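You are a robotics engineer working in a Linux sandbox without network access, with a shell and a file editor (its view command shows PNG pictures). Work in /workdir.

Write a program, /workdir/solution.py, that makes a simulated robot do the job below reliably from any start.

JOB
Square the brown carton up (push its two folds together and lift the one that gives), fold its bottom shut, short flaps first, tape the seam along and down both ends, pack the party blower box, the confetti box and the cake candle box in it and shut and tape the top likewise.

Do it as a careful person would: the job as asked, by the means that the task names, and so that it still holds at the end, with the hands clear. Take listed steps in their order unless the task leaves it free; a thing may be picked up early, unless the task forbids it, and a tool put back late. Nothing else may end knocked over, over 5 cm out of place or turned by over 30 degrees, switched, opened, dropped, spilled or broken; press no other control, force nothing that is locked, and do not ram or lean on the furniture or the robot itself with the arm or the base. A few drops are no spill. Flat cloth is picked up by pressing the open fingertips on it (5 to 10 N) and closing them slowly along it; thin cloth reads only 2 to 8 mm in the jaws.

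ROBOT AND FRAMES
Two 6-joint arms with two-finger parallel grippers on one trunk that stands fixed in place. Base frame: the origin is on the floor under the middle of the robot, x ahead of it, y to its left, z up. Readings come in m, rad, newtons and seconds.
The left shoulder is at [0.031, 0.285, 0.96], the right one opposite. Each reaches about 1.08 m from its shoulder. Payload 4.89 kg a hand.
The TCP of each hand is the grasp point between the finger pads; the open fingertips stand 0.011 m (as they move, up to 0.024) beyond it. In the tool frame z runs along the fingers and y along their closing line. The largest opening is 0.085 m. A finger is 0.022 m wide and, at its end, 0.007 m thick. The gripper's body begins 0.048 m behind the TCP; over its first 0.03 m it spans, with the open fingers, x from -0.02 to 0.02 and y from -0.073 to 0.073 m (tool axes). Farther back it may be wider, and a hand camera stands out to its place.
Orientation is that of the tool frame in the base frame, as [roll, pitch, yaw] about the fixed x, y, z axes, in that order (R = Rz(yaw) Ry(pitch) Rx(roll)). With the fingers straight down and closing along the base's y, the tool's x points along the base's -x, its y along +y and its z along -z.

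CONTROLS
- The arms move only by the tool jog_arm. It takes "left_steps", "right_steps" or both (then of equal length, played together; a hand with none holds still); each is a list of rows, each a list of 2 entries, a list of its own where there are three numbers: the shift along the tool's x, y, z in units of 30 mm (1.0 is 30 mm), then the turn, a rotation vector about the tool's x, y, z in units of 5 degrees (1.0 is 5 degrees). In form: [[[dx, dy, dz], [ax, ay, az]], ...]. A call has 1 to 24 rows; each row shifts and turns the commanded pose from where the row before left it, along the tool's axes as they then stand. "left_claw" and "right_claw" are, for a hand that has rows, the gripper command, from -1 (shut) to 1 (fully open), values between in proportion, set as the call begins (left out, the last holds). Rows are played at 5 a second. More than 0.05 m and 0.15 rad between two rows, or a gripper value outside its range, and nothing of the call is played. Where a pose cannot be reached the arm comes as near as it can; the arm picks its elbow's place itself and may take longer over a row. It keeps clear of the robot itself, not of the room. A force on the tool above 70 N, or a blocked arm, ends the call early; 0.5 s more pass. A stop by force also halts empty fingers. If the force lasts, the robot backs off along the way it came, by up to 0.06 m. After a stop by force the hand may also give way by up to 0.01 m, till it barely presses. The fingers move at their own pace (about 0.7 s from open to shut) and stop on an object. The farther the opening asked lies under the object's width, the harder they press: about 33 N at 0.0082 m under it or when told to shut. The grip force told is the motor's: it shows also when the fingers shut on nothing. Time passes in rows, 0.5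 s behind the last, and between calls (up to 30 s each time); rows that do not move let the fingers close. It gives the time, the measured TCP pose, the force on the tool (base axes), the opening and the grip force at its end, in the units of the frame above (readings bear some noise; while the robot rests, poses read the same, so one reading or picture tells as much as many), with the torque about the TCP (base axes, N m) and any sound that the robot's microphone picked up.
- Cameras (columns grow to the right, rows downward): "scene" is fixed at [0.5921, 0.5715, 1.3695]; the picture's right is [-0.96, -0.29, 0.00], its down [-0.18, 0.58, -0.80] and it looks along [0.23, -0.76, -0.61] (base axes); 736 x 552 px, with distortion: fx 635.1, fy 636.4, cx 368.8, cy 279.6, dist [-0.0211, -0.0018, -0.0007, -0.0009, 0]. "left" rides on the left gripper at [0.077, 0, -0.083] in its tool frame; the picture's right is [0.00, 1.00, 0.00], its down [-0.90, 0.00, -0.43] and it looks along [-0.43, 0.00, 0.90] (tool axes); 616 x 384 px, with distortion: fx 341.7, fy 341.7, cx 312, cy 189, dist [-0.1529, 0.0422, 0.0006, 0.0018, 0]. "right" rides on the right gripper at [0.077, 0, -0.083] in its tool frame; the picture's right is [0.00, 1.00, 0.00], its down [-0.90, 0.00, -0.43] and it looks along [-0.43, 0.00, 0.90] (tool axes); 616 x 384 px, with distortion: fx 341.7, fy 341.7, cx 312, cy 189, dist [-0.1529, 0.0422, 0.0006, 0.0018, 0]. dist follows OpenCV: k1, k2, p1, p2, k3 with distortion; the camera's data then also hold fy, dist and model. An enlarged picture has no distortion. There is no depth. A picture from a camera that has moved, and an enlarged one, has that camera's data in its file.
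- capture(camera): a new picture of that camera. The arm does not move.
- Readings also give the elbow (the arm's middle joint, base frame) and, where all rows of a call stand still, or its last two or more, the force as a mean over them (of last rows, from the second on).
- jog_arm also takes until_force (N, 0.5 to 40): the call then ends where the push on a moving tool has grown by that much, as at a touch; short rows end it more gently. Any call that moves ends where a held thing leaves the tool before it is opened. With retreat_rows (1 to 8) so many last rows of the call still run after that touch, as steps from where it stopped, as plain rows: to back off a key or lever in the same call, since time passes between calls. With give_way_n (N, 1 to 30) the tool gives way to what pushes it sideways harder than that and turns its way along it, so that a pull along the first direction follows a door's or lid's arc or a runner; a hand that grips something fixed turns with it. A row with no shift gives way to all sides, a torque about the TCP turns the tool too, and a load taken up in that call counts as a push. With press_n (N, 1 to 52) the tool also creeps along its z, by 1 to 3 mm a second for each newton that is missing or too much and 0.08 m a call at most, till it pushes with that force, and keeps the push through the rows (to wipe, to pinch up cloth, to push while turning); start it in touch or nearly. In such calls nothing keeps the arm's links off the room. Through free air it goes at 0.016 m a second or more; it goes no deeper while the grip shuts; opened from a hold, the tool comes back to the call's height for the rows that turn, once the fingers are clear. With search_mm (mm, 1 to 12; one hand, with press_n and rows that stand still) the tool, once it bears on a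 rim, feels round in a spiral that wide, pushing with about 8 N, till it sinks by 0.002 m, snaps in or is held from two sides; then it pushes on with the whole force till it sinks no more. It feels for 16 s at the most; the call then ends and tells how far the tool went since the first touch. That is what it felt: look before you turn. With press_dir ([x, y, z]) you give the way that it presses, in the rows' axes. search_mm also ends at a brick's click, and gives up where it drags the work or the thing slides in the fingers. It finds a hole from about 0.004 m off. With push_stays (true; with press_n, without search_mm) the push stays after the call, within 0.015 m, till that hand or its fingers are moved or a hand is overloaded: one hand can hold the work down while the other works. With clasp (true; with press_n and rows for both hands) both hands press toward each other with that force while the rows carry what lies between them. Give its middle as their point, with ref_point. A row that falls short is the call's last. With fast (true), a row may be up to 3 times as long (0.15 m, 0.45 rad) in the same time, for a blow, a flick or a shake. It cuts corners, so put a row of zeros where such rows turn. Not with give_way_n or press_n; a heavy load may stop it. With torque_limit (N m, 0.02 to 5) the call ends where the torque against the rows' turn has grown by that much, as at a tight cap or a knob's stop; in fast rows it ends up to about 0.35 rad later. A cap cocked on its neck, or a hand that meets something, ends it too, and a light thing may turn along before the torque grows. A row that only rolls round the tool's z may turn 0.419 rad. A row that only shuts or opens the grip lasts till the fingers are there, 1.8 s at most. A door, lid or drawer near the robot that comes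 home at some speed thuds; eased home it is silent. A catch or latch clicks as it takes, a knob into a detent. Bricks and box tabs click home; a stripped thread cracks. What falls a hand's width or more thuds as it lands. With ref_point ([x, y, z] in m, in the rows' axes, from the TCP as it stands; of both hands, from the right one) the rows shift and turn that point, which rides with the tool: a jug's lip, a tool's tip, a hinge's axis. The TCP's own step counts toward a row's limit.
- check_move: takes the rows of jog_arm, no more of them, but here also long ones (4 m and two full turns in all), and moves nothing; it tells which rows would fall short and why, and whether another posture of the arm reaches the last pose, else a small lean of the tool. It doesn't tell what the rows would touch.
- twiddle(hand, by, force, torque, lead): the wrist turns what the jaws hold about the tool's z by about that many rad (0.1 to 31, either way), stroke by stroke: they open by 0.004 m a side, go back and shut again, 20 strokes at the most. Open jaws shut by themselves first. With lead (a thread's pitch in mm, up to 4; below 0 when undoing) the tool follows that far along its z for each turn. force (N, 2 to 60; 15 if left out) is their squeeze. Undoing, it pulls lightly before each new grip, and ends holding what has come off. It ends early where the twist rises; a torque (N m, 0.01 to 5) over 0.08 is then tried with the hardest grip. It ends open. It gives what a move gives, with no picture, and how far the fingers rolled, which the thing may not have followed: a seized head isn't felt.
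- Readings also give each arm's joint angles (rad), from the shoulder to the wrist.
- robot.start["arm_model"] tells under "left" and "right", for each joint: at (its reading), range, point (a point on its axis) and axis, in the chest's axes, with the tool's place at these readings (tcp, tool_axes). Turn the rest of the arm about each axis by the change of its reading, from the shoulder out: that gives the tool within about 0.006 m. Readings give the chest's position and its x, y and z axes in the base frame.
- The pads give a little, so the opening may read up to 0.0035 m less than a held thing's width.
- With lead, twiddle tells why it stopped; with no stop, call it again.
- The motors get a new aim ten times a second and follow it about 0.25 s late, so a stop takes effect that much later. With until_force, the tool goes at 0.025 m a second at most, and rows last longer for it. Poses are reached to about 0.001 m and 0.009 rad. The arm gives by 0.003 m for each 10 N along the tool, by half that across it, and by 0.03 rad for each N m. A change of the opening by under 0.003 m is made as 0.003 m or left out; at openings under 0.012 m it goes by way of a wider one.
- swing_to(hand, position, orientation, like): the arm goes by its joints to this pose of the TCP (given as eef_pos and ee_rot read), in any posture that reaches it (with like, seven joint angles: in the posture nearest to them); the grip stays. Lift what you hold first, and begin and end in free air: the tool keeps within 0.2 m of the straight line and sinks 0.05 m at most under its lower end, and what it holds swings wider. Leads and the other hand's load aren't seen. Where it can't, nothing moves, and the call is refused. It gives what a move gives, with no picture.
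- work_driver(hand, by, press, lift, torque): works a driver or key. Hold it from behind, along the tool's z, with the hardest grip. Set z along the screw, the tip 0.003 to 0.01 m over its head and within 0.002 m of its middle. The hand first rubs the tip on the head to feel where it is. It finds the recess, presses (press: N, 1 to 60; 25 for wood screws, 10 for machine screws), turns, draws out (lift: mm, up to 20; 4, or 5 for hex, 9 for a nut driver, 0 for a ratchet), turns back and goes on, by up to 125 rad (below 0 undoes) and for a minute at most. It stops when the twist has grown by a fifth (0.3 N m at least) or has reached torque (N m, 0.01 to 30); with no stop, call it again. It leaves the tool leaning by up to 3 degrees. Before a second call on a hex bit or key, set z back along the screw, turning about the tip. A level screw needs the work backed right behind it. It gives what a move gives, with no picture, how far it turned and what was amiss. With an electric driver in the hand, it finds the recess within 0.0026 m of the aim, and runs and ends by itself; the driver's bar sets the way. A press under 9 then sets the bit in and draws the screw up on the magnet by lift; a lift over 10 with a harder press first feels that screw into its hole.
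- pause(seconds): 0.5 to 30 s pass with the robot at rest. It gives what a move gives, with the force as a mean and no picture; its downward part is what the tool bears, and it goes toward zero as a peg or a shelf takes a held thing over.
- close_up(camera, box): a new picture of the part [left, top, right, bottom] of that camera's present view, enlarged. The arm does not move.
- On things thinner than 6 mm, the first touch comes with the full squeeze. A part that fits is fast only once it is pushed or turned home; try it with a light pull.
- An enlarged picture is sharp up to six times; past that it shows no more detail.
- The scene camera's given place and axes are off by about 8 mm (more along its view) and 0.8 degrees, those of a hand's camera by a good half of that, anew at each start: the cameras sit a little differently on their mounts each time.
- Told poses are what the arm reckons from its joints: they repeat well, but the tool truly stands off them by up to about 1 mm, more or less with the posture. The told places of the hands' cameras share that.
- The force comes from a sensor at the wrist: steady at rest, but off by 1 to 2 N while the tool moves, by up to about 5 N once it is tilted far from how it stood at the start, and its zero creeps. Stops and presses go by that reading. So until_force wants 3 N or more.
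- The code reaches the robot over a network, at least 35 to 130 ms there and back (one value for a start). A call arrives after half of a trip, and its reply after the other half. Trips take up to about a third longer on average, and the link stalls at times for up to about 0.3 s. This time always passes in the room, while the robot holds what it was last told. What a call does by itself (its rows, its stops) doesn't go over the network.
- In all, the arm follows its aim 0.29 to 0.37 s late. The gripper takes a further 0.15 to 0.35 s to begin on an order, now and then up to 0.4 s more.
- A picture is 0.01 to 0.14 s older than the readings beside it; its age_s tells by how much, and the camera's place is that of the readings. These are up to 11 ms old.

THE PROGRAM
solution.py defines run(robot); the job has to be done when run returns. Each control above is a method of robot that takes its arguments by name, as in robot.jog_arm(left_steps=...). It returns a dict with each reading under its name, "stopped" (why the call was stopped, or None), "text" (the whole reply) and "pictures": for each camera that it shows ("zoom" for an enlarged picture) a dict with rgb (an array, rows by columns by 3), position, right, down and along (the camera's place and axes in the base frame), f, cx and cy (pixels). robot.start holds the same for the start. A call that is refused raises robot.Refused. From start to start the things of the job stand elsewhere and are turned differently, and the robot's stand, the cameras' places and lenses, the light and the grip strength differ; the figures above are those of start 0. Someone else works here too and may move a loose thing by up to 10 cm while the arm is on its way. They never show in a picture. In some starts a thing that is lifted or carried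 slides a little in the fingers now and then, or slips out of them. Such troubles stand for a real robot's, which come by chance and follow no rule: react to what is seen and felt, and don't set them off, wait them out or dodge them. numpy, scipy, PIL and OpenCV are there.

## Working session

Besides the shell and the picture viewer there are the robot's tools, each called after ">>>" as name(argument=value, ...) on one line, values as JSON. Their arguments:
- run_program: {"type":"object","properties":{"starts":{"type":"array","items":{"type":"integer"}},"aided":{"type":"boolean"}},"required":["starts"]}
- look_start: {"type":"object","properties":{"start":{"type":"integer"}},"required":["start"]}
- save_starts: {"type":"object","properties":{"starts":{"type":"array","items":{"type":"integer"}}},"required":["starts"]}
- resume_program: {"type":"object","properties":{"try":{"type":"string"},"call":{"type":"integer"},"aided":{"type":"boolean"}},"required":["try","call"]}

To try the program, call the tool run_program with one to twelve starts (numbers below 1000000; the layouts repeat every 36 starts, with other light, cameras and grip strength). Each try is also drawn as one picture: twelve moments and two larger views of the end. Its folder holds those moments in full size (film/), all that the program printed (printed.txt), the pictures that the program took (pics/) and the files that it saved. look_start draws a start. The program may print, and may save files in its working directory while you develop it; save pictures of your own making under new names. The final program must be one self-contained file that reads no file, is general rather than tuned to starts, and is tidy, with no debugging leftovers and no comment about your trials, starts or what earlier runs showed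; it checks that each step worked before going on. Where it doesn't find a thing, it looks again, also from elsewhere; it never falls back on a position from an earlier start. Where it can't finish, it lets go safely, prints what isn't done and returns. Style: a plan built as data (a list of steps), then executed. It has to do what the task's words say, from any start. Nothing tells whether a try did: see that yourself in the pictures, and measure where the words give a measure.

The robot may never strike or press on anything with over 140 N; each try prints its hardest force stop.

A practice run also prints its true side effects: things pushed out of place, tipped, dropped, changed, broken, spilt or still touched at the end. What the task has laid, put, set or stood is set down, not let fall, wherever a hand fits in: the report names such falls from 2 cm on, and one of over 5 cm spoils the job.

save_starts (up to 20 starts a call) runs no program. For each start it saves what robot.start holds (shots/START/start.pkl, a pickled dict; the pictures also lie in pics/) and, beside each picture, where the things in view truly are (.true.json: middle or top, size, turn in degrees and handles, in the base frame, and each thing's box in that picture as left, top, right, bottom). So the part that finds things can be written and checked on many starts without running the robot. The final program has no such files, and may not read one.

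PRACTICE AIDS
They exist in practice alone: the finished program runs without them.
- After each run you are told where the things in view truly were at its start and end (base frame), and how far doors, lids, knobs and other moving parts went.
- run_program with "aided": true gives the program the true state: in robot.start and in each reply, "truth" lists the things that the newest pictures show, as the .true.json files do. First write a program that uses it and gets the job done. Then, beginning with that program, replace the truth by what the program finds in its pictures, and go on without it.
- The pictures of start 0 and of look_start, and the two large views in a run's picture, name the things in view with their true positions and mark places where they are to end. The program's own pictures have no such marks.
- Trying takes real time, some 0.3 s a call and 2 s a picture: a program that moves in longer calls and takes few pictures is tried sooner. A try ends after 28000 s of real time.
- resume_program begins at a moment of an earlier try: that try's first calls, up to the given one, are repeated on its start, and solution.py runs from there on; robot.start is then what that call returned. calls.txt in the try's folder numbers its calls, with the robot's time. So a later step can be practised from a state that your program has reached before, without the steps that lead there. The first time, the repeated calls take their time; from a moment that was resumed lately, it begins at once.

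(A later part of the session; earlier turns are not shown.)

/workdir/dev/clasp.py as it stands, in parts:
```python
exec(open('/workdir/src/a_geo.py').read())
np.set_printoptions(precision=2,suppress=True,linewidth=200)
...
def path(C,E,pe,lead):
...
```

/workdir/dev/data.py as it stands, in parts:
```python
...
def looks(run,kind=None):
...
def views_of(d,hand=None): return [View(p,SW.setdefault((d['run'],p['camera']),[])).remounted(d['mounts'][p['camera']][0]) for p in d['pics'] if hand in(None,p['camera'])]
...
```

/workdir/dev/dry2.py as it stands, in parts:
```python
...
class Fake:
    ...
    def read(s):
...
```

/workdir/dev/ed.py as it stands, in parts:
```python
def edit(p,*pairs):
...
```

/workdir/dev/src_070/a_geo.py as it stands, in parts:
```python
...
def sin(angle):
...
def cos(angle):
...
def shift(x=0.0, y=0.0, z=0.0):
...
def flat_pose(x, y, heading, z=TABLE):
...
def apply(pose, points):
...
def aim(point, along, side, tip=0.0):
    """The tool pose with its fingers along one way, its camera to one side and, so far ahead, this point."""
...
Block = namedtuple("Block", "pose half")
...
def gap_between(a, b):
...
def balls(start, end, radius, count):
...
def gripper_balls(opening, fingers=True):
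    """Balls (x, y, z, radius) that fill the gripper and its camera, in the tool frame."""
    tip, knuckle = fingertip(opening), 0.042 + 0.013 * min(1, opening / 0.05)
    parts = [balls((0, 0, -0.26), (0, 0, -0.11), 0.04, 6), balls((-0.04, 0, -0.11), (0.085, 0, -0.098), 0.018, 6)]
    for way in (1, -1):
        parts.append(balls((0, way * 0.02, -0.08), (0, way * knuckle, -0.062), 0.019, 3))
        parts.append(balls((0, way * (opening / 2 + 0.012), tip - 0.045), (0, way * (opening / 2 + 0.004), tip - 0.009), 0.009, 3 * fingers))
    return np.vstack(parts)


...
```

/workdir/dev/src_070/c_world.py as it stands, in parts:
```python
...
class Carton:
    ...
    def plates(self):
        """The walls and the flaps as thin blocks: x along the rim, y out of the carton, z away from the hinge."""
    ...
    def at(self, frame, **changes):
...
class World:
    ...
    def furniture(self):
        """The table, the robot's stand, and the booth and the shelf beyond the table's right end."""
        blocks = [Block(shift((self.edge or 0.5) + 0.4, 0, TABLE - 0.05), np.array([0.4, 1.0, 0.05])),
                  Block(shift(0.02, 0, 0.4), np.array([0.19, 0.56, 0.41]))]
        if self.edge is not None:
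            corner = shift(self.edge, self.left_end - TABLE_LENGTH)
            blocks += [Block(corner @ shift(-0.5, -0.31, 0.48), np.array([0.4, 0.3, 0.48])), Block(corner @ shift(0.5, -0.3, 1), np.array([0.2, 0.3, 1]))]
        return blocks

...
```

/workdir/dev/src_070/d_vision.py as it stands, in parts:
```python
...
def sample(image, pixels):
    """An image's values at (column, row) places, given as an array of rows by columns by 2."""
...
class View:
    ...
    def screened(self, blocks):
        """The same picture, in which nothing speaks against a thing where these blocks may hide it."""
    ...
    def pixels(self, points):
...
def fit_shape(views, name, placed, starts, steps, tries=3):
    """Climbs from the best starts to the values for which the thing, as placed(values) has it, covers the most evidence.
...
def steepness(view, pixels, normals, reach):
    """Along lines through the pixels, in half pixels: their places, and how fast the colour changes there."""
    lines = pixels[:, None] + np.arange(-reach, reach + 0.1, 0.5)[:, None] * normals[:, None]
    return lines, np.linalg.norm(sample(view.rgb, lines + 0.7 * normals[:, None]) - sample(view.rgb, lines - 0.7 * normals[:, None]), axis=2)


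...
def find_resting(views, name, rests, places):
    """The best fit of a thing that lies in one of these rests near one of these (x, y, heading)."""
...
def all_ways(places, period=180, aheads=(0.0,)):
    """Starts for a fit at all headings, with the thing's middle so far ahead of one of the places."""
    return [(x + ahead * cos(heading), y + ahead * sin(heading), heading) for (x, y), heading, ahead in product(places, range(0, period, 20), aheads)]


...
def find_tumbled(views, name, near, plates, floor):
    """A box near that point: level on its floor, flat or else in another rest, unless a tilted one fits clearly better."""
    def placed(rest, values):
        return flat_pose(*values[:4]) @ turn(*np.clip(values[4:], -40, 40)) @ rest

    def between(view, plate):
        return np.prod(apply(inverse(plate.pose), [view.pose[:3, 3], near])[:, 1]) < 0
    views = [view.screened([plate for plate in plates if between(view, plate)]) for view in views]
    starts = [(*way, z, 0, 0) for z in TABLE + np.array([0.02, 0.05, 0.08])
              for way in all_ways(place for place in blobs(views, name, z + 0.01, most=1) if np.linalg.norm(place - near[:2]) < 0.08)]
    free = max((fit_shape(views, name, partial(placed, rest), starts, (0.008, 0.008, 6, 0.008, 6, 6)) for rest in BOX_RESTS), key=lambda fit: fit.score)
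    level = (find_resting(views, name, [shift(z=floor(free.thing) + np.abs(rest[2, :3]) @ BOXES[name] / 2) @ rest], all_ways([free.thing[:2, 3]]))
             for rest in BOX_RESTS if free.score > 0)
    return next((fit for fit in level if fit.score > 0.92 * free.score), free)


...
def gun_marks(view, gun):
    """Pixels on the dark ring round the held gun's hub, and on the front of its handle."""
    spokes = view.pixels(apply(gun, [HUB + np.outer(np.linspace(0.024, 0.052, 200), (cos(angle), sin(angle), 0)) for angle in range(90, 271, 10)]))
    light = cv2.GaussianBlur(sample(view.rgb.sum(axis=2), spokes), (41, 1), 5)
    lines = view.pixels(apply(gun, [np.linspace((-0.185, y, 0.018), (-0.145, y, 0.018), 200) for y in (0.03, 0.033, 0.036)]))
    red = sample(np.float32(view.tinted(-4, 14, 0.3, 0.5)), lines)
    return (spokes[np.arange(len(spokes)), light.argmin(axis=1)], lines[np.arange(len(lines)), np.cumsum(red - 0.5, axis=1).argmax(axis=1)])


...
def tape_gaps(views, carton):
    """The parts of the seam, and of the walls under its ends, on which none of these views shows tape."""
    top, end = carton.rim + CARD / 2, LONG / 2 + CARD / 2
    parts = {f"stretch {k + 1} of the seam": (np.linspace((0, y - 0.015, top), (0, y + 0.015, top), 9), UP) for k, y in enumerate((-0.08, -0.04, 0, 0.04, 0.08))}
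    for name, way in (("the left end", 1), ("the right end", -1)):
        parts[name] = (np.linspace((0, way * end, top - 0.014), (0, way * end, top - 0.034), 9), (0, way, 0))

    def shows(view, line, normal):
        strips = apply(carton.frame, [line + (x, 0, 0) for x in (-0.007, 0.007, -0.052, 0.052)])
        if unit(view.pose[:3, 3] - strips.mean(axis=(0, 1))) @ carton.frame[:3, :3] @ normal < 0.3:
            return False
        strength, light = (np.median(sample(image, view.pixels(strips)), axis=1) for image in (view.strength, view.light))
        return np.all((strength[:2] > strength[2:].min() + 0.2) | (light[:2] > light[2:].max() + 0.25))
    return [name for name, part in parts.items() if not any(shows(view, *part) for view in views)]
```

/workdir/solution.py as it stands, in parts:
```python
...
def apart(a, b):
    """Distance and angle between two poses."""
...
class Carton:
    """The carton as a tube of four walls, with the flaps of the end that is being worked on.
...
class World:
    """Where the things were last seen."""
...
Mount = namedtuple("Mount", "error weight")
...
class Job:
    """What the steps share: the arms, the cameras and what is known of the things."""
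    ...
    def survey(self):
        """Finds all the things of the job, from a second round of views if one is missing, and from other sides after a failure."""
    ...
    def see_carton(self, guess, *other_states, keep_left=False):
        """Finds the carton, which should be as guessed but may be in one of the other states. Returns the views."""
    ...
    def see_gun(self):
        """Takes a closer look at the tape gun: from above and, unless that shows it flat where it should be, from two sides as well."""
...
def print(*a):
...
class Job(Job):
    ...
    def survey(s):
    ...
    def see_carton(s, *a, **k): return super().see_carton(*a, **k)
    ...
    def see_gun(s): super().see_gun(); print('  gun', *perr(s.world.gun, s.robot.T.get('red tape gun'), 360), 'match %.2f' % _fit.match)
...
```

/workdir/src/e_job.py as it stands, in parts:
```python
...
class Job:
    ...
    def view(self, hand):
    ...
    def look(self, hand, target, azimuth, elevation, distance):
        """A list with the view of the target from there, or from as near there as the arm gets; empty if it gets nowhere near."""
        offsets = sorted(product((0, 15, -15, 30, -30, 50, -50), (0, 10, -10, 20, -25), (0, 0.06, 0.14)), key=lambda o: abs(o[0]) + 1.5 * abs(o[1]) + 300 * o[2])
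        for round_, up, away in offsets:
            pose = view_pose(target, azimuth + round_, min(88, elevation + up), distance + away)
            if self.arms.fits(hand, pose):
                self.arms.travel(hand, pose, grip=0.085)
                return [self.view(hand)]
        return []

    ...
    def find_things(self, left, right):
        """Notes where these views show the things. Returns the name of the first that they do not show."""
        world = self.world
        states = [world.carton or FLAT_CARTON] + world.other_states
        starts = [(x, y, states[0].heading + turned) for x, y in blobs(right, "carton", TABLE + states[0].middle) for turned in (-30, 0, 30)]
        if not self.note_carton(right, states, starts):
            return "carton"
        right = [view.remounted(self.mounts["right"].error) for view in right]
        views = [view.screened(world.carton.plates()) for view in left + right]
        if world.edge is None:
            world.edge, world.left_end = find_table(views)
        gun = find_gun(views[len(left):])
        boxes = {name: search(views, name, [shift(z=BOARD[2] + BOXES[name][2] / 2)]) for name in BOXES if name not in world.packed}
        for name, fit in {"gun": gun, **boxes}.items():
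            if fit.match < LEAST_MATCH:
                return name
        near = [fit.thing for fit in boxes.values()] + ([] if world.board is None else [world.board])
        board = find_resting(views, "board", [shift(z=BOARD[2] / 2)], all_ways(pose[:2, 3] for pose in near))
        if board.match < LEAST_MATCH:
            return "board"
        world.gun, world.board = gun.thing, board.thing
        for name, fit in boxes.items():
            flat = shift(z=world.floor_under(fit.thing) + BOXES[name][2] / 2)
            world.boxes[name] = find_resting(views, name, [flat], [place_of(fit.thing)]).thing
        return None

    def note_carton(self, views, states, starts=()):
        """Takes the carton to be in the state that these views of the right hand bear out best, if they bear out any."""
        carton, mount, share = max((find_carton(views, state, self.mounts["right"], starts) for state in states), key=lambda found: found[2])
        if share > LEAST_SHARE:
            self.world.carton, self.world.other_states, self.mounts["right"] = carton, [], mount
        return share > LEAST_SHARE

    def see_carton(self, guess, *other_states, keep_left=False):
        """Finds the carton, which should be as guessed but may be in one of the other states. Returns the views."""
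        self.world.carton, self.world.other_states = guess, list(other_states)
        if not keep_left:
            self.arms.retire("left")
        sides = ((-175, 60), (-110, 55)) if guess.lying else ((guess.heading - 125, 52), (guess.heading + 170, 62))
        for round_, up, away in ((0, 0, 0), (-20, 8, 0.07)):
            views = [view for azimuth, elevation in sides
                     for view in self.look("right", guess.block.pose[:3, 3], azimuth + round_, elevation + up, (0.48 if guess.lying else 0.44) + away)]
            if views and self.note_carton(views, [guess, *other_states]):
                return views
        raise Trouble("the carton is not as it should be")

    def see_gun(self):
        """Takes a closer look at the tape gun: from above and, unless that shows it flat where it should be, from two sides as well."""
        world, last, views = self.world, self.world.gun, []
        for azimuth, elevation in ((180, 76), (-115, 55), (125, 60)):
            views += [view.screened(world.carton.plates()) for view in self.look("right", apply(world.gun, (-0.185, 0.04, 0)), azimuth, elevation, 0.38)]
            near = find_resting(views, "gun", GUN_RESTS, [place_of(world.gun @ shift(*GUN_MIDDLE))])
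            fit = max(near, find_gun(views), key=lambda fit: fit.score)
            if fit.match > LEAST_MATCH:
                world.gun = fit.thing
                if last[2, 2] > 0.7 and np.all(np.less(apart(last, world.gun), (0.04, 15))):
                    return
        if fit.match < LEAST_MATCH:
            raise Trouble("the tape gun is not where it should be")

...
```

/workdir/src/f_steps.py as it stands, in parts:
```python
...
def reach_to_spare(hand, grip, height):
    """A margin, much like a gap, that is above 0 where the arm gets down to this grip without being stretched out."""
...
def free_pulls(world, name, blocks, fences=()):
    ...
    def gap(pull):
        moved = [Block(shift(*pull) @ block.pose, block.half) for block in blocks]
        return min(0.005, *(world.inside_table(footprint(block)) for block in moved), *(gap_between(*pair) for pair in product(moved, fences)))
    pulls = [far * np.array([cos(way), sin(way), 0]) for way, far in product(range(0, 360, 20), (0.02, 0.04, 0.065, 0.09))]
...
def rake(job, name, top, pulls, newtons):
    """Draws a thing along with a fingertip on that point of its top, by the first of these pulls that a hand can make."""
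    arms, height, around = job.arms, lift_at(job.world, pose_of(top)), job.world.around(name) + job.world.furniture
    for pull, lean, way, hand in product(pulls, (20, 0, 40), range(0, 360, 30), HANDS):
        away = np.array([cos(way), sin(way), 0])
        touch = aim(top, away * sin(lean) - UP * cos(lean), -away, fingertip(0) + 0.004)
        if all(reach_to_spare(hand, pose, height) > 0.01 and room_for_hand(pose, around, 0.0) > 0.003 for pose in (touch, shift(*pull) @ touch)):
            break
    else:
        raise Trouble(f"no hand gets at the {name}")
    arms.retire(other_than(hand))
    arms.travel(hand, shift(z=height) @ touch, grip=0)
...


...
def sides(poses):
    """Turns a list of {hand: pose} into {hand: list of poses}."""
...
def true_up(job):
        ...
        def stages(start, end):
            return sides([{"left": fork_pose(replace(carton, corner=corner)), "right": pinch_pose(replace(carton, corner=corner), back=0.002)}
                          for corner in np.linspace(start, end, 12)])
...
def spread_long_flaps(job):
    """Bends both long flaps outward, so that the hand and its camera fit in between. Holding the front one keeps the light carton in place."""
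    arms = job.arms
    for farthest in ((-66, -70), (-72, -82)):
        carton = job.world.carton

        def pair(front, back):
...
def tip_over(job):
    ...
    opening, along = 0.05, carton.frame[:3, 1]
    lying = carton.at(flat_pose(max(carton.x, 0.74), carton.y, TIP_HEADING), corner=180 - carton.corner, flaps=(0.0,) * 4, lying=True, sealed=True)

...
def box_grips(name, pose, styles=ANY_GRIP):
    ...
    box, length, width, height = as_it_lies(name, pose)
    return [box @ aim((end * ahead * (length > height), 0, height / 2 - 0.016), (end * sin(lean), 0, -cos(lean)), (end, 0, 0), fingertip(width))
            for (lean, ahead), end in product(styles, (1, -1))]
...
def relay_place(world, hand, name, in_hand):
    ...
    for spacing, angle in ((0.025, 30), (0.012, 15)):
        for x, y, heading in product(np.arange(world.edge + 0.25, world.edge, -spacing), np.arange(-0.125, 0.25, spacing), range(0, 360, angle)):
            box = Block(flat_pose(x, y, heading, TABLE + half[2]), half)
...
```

```bash
cd /workdir; export OMP_NUM_THREADS=1 OPENBLAS_NUM_THREADS=1; python3 dev/build.py; cp solution.py /tmp/before.py; python3 - <<'E'
import sys; sys.path.insert(0,'dev')
from ed import *
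def wrap_at(p,*marks):
    """break a line before the mark; the continuation is indented to the innermost open bracket (or as given)"""
    s=open(p).read()
    for head,mark in marks:
        assert s.count(head)==1,(p,head,s.count(head))
        a=s.rfind('\n',0,s.index(head))+1; i=s.index(mark,s.index(head)); line=s[a:i]; assert '\n' not in line
        stack=[]
        for k,c in enumerate(line):
            if c in '([{': stack.append(k)
            elif c in ')]}': stack.pop()
        s=s[:i].rstrip(' ')+'\n'+' '*(stack[-1]+1)+s[i:]
    open(p,'w').write(s)
wrap_at('src/a_geo.py',('parts.append(balls((0, way * (opening / 2 + 0.012)','(0, way * (opening / 2 + 0.004)'))
wrap_at('src/c_world.py',('blocks += [Block(corner @ shift(-0.5','Block(corner @ shift(0.5'))
wrap_at('src/d_vision.py',('return [(x + ahead * cos(heading)','for (x, y), heading'),
 ('free = max((fit_shape(views, name, partial','key=lambda'),
 ('level = (find_resting(','all_ways([free'),
 ('spokes = view.pixels(apply(gun','for angle in range(90'),
 ('parts = {f"stretch','for k, y in'))
edit('src/d_vision.py',('''    return lines, np.linalg.norm(sample(view.rgb, lines + 0.7 * normals[:, None]) - sample(view.rgb, lines - 0.7 * normals[:, None]), axis=2)
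''','''    beside = 0.7 * normals[:, None]
    return lines, np.linalg.norm(sample(view.rgb, lines + beside) - sample(view.rgb, lines - beside), axis=2)
'''))
wrap_at('src/e_job.py',('offsets = sorted(product(','key=lambda o'),
 ('starts = [(x, y, states[0].heading','for x, y in blobs'),
 ('carton, mount, share = max(','key=lambda found'))
edit('src/e_job.py',
('''        for round_, up, away in ((0, 0, 0), (-20, 8, 0.07)):
''','''        distance = 0.48 if guess.lying else 0.44
        for round_, up, away in ((0, 0, 0), (-20, 8, 0.07)):
'''),('(0.48 if guess.lying else 0.44) + away','distance + away'),
('''            views += [view.screened(world.carton.plates()) for view in self.look("right", apply(world.gun, (-0.185, 0.04, 0)), azimuth, elevation, 0.38)]
''','''            taken = self.look("right", apply(world.gun, (-0.185, 0.04, 0)), azimuth, elevation, 0.38)
            views += [view.screened(world.carton.plates()) for view in taken]
'''))
wrap_at('src/f_steps.py',('return min(0.005, *(world','*(gap_between(*pair)'),
 ('if all(reach_to_spare(hand, pose, height) > 0.01','for pose in (touch'),
 ('return sides([{"left": fork_pose','"right": pinch_pose'),
 ('lying = carton.at(flat_pose(max(carton.x, 0.74)','corner=180'),
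 ('return [box @ aim((end * ahead','(end * sin(lean)'),
 ('for x, y, heading in product(np.arange(world.edge + 0.25','np.arange(-0.125'))
edit('src/f_steps.py',('''    """Bends both long flaps outward, so that the hand and its camera fit in between. Holding the front one keeps the light carton in place."""
''','''    """Bends both long flaps outward, so that the hand and its camera fit in between.

    Holding the front one keeps the light carton in place.
    """
'''))
E
python3 dev/build.py; awk 'length>140{print FILENAME":"FNR": "$0}' solution.py
python3 - <<'E'
import ast,difflib
a,b=(ast.unparse(ast.parse(open(p).read())).split('\n') for p in('/tmp/before.py','/workdir/solution.py'))
print('\n'.join(l[:170] for l in difflib.unified_diff(a,b,n=0,lineterm='')))
# unused top-level names
import re
s=open('/workdir/solution.py').read(); t=ast.parse(s); names=set()
for n in ast.walk(t):
    if isinstance(n,(ast.FunctionDef,ast.ClassDef)): names.add(n.name)
for n in t.body:
    if isinstance(n,ast.Assign): names|={x.id for tg in n.targets for x in ast.walk(tg) if isinstance(x,ast.Name)}
    if isinstance(n,(ast.Import,ast.ImportFrom)): names|={(x.asname or x.name) for x in n.names}
print('unused',[n for n in names if len(re.findall(r'\b'+n+r'\b',s))<2])
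E
grep -n "note(\|open(\|truth\|print(" solution.py; grep -n "^\s*#" solution.py | grep -v -- "-----"; python3 dev/dry2.py | cut -c1-200 | awk 'length>52'
```

```text
1950 lines
1972 lines
--- 
+++ 
@@ -676 +676,2 @@
-    return (lines, np.linalg.norm(sample(view.rgb, lines + 0.7 * normals[:, None]) - sample(view.rgb, lines - 0.7 * normals[:, None]), axis=2))
+    beside = 0.7 * normals[:, None]
+    return (lines, np.linalg.norm(sample(view.rgb, lines + beside) - sample(view.rgb, lines - beside), axis=2))
@@ -964,0 +966 @@
+        distance = 0.48 if guess.lying else 0.44
@@ -966 +968 @@
-            views = [view for azimuth, elevation in sides for view in self.look('right', guess.block.pose[:3, 3], azimuth + round_, elevation + up, (0.48 if guess.lying 
+            views = [view for azimuth, elevation in sides for view in self.look('right', guess.block.pose[:3, 3], azimuth + round_, elevation + up, distance + away)]
@@ -975 +977,2 @@
-            views += [view.screened(world.carton.plates()) for view in self.look('right', apply(world.gun, (-0.185, 0.04, 0)), azimuth, elevation, 0.38)]
+            taken = self.look('right', apply(world.gun, (-0.185, 0.04, 0)), azimuth, elevation, 0.38)
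+            views += [view.screened(world.carton.plates()) for view in taken]
@@ -1256 +1259,4 @@
-    """Bends both long flaps outward, so that the hand and its camera fit in between. Holding the front one keeps the light carton in place."""
+    """Bends both long flaps outward, so that the hand and its camera fit in between.
+
+    Holding the front one keeps the light carton in place.
+    """
unused ['ON_SIDE', 'ON_END', 'run']
110:def footprint(block):
116:    return min(distance_to(a, footprint(b)).min(), distance_to(b, footprint(a)).min())
1183:        return min(0.005, *(world.inside_table(footprint(block)) for block in moved),
1816:        yield 0.2 * world.inside_table(footprint(box))
1952:            print(f"While letting go: {trouble}.")
1966:            print(f"Setback while trying to {step.name}: {trouble}.")
1969:                print("Not done: " + "; ".join(rest.name for rest in PLAN[number:]) + ".")
1972:    print("The carton is packed and taped.")
419:# The tape gun's frame lies in its roller, with x from the handle to the roller and y toward the roll.
581:# The table's colour as the logarithms of red to green, of blue to green and of green; the things' by hue and strength.
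600:# How far a hand camera sits off its told place (m, degrees), and a matrix that weighs changes of that.
926:# Flat, upside down, on its edge with the roll down and with the roll up.
995:# Two rounds of views over the table: hand, target, and azimuth and elevation of the camera from there.
1655:    # A roller that slides off the carton's edge is pushed back by it; then it is set down farther in.
1701:# Grips on a box as the hand's lean and its place along the box. Those for packing centre the hand and its camera over it.
1917:# After a setback the robot lets go, looks at everything afresh and goes on from so many steps back.
 0 t=778 chk 8 calls 267 pics 68 cpu 6 C(0.72 -0.20) 
 1 t=847 chk 6 calls 298 pics 72 cpu 8 C(0.70 -0.20) 
 2 t=817 chk 8 calls 283 pics 70 cpu 7 C(0.72 -0.20) 
 3 t=847 chk 8 calls 297 pics 72 cpu 7 C(0.70 -0.20) 
 4 t=842 chk 6 calls 297 pics 72 cpu 7 C(0.70 -0.20) 
 5 t=893 chk 6 calls 316 pics 74 cpu 8 C(0.78 -0.20) 
 6 t=776 chk 10 calls 266 pics 68 cpu 5 C(0.70 -0.20) pack the party blower box: relb 0.346
 7 t=775 chk 10 calls 267 pics 68 cpu 5 C(0.70 -0.25) stand it up, bottom on top: rstand 0.026
 8 t=865 chk 8 calls 302 pics 72 cpu 7 C(0.78 -0.23) 
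 9 t=779 chk 8 calls 266 pics 68 cpu 6 C(0.70 -0.25) 
10 t=802 chk 8 calls 272 pics 68 cpu 6 C(0.70 -0.20) 
11 t=802 chk 8 calls 272 pics 68 cpu 6 C(0.70 -0.20) 
12 t=836 chk 6 calls 297 pics 72 cpu 7 C(0.70 -0.20) 
13 t=848 chk 6 calls 298 pics 72 cpu 9 C(0.70 -0.20) 
14 t=773 chk 8 calls 266 pics 68 cpu 5 C(0.70 -0.20) 
15 t=935 chk 6 calls 330 pics 81 cpu 8 C(0.78 -0.20) pack the confetti box: relb 0.283 | pack the cake candle box: relb 0.286
16 t=810 chk 6 calls 282 pics 70 cpu 6 C(0.70 -0.20) 
17 t=890 chk 6 calls 313 pics 74 cpu 11 C(0.70 -0.20) 
18 t=785 chk 8 calls 270 pics 68 cpu 6 C(0.72 -0.20) 
19 t=851 chk 6 calls 299 pics 72 cpu 9 C(0.70 -0.20) 
20 t=774 chk 8 calls 268 pics 68 cpu 5 C(0.70 -0.20) 
21 t=781 chk 8 calls 267 pics 68 cpu 6 C(0.70 -0.20) 
22 t=813 chk 8 calls 282 pics 70 cpu 6 C(0.72 -0.20) pack the cake candle box: relb 0.310
23 t=854 chk 8 calls 297 pics 72 cpu 7 C(0.72 -0.20) 
24 t=862 chk 8 calls 298 pics 72 cpu 7 C(0.70 -0.20) 
25 t=774 chk 9 calls 266 pics 68 cpu 5 C(0.70 -0.22) 
26 t=814 chk 8 calls 284 pics 70 cpu 7 C(0.70 -0.20) 
27 t=835 chk 6 calls 286 pics 70 cpu 7 C(0.70 -0.20) 
28 t=811 chk 8 calls 281 pics 70 cpu 7 C(0.70 -0.20) 
29 t=848 chk 8 calls 291 pics 75 cpu 6 C(0.78 -0.20) pack the confetti box: relb 0.260
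30 t=856 chk 6 calls 301 pics 72 cpu 7 C(0.72 -0.20) 
31 t=776 chk 9 calls 266 pics 68 cpu 5 C(0.70 -0.23) 
32 t=781 chk 9 calls 266 pics 68 cpu 5 C(0.70 -0.23) 
33 t=877 chk 6 calls 311 pics 74 cpu 11 C(0.72 -0.20) pack the party blower box: relb 0.340 | pack the cake candle box: relb 0.243
34 t=839 chk 6 calls 298 pics 72 cpu 7 C(0.72 -0.20) square the carton up: rgun 0.000
35 t=779 chk 9 calls 268 pics 68 cpu 6 C(0.70 -0.24) stand it up, bottom on top: rstand 0.028
```

```bash
cd /workdir; export OMP_NUM_THREADS=1 OPENBLAS_NUM_THREADS=1; cat > dev/smoke.py <<'E'
"""smoke.py RUN: Job's looking methods on a try's saved pictures"""
import sys; sys.argv,args=sys.argv[:1],sys.argv[1:]
exec(open('/workdir/dev/data.py').read())
from types import SimpleNamespace as NS
done=Counter()
for d in looks('/workdir/runs/'+args[0],('survey','gun','carton')):
    if done[d['kind']]>1: continue
    done[d['kind']]+=1
    j=Job.__new__(Job); j.world=World(); b=dict(d['before']); b['carton']=b['carton'] and Carton(**b['carton']); b['other_states']=[Carton(**c) for c in b['other_states']]
    vars(j.world).update(b); j.mounts={h:Mount(*m) for h,m in d['mounts'].items()}; j.arms=NS(retire=lambda *a:None); j.survey_turn=0
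    V=views_of(d); j.look=lambda *a:[V.pop(0)] if V else []
    if d['kind']=='survey': j.survey()
    elif d['kind']=='gun': j.see_gun()
    else: j.see_carton(*[Carton(**c) for c in d['args']])
    a=d['after']; print(d['kind'],np.round(apart(a['gun'],j.world.gun),4),np.round(apart(Carton(**a['carton']).frame,j.world.carton.frame),4))
E
python3 dev/smoke.py 070_start1104; python3 dev/build.py; cp -r src dev/src_071; cp solution.py dev/solution_071.py
```

```text
survey [0. 0.] [0. 0.]
carton [0. 0.] [0. 0.]
carton [0. 0.] [0. 0.]
gun [0. 0.] [0. 0.]
gun [0. 0.] [0. 0.]
survey [0. 0.] [0. 0.]
1972 lines
```

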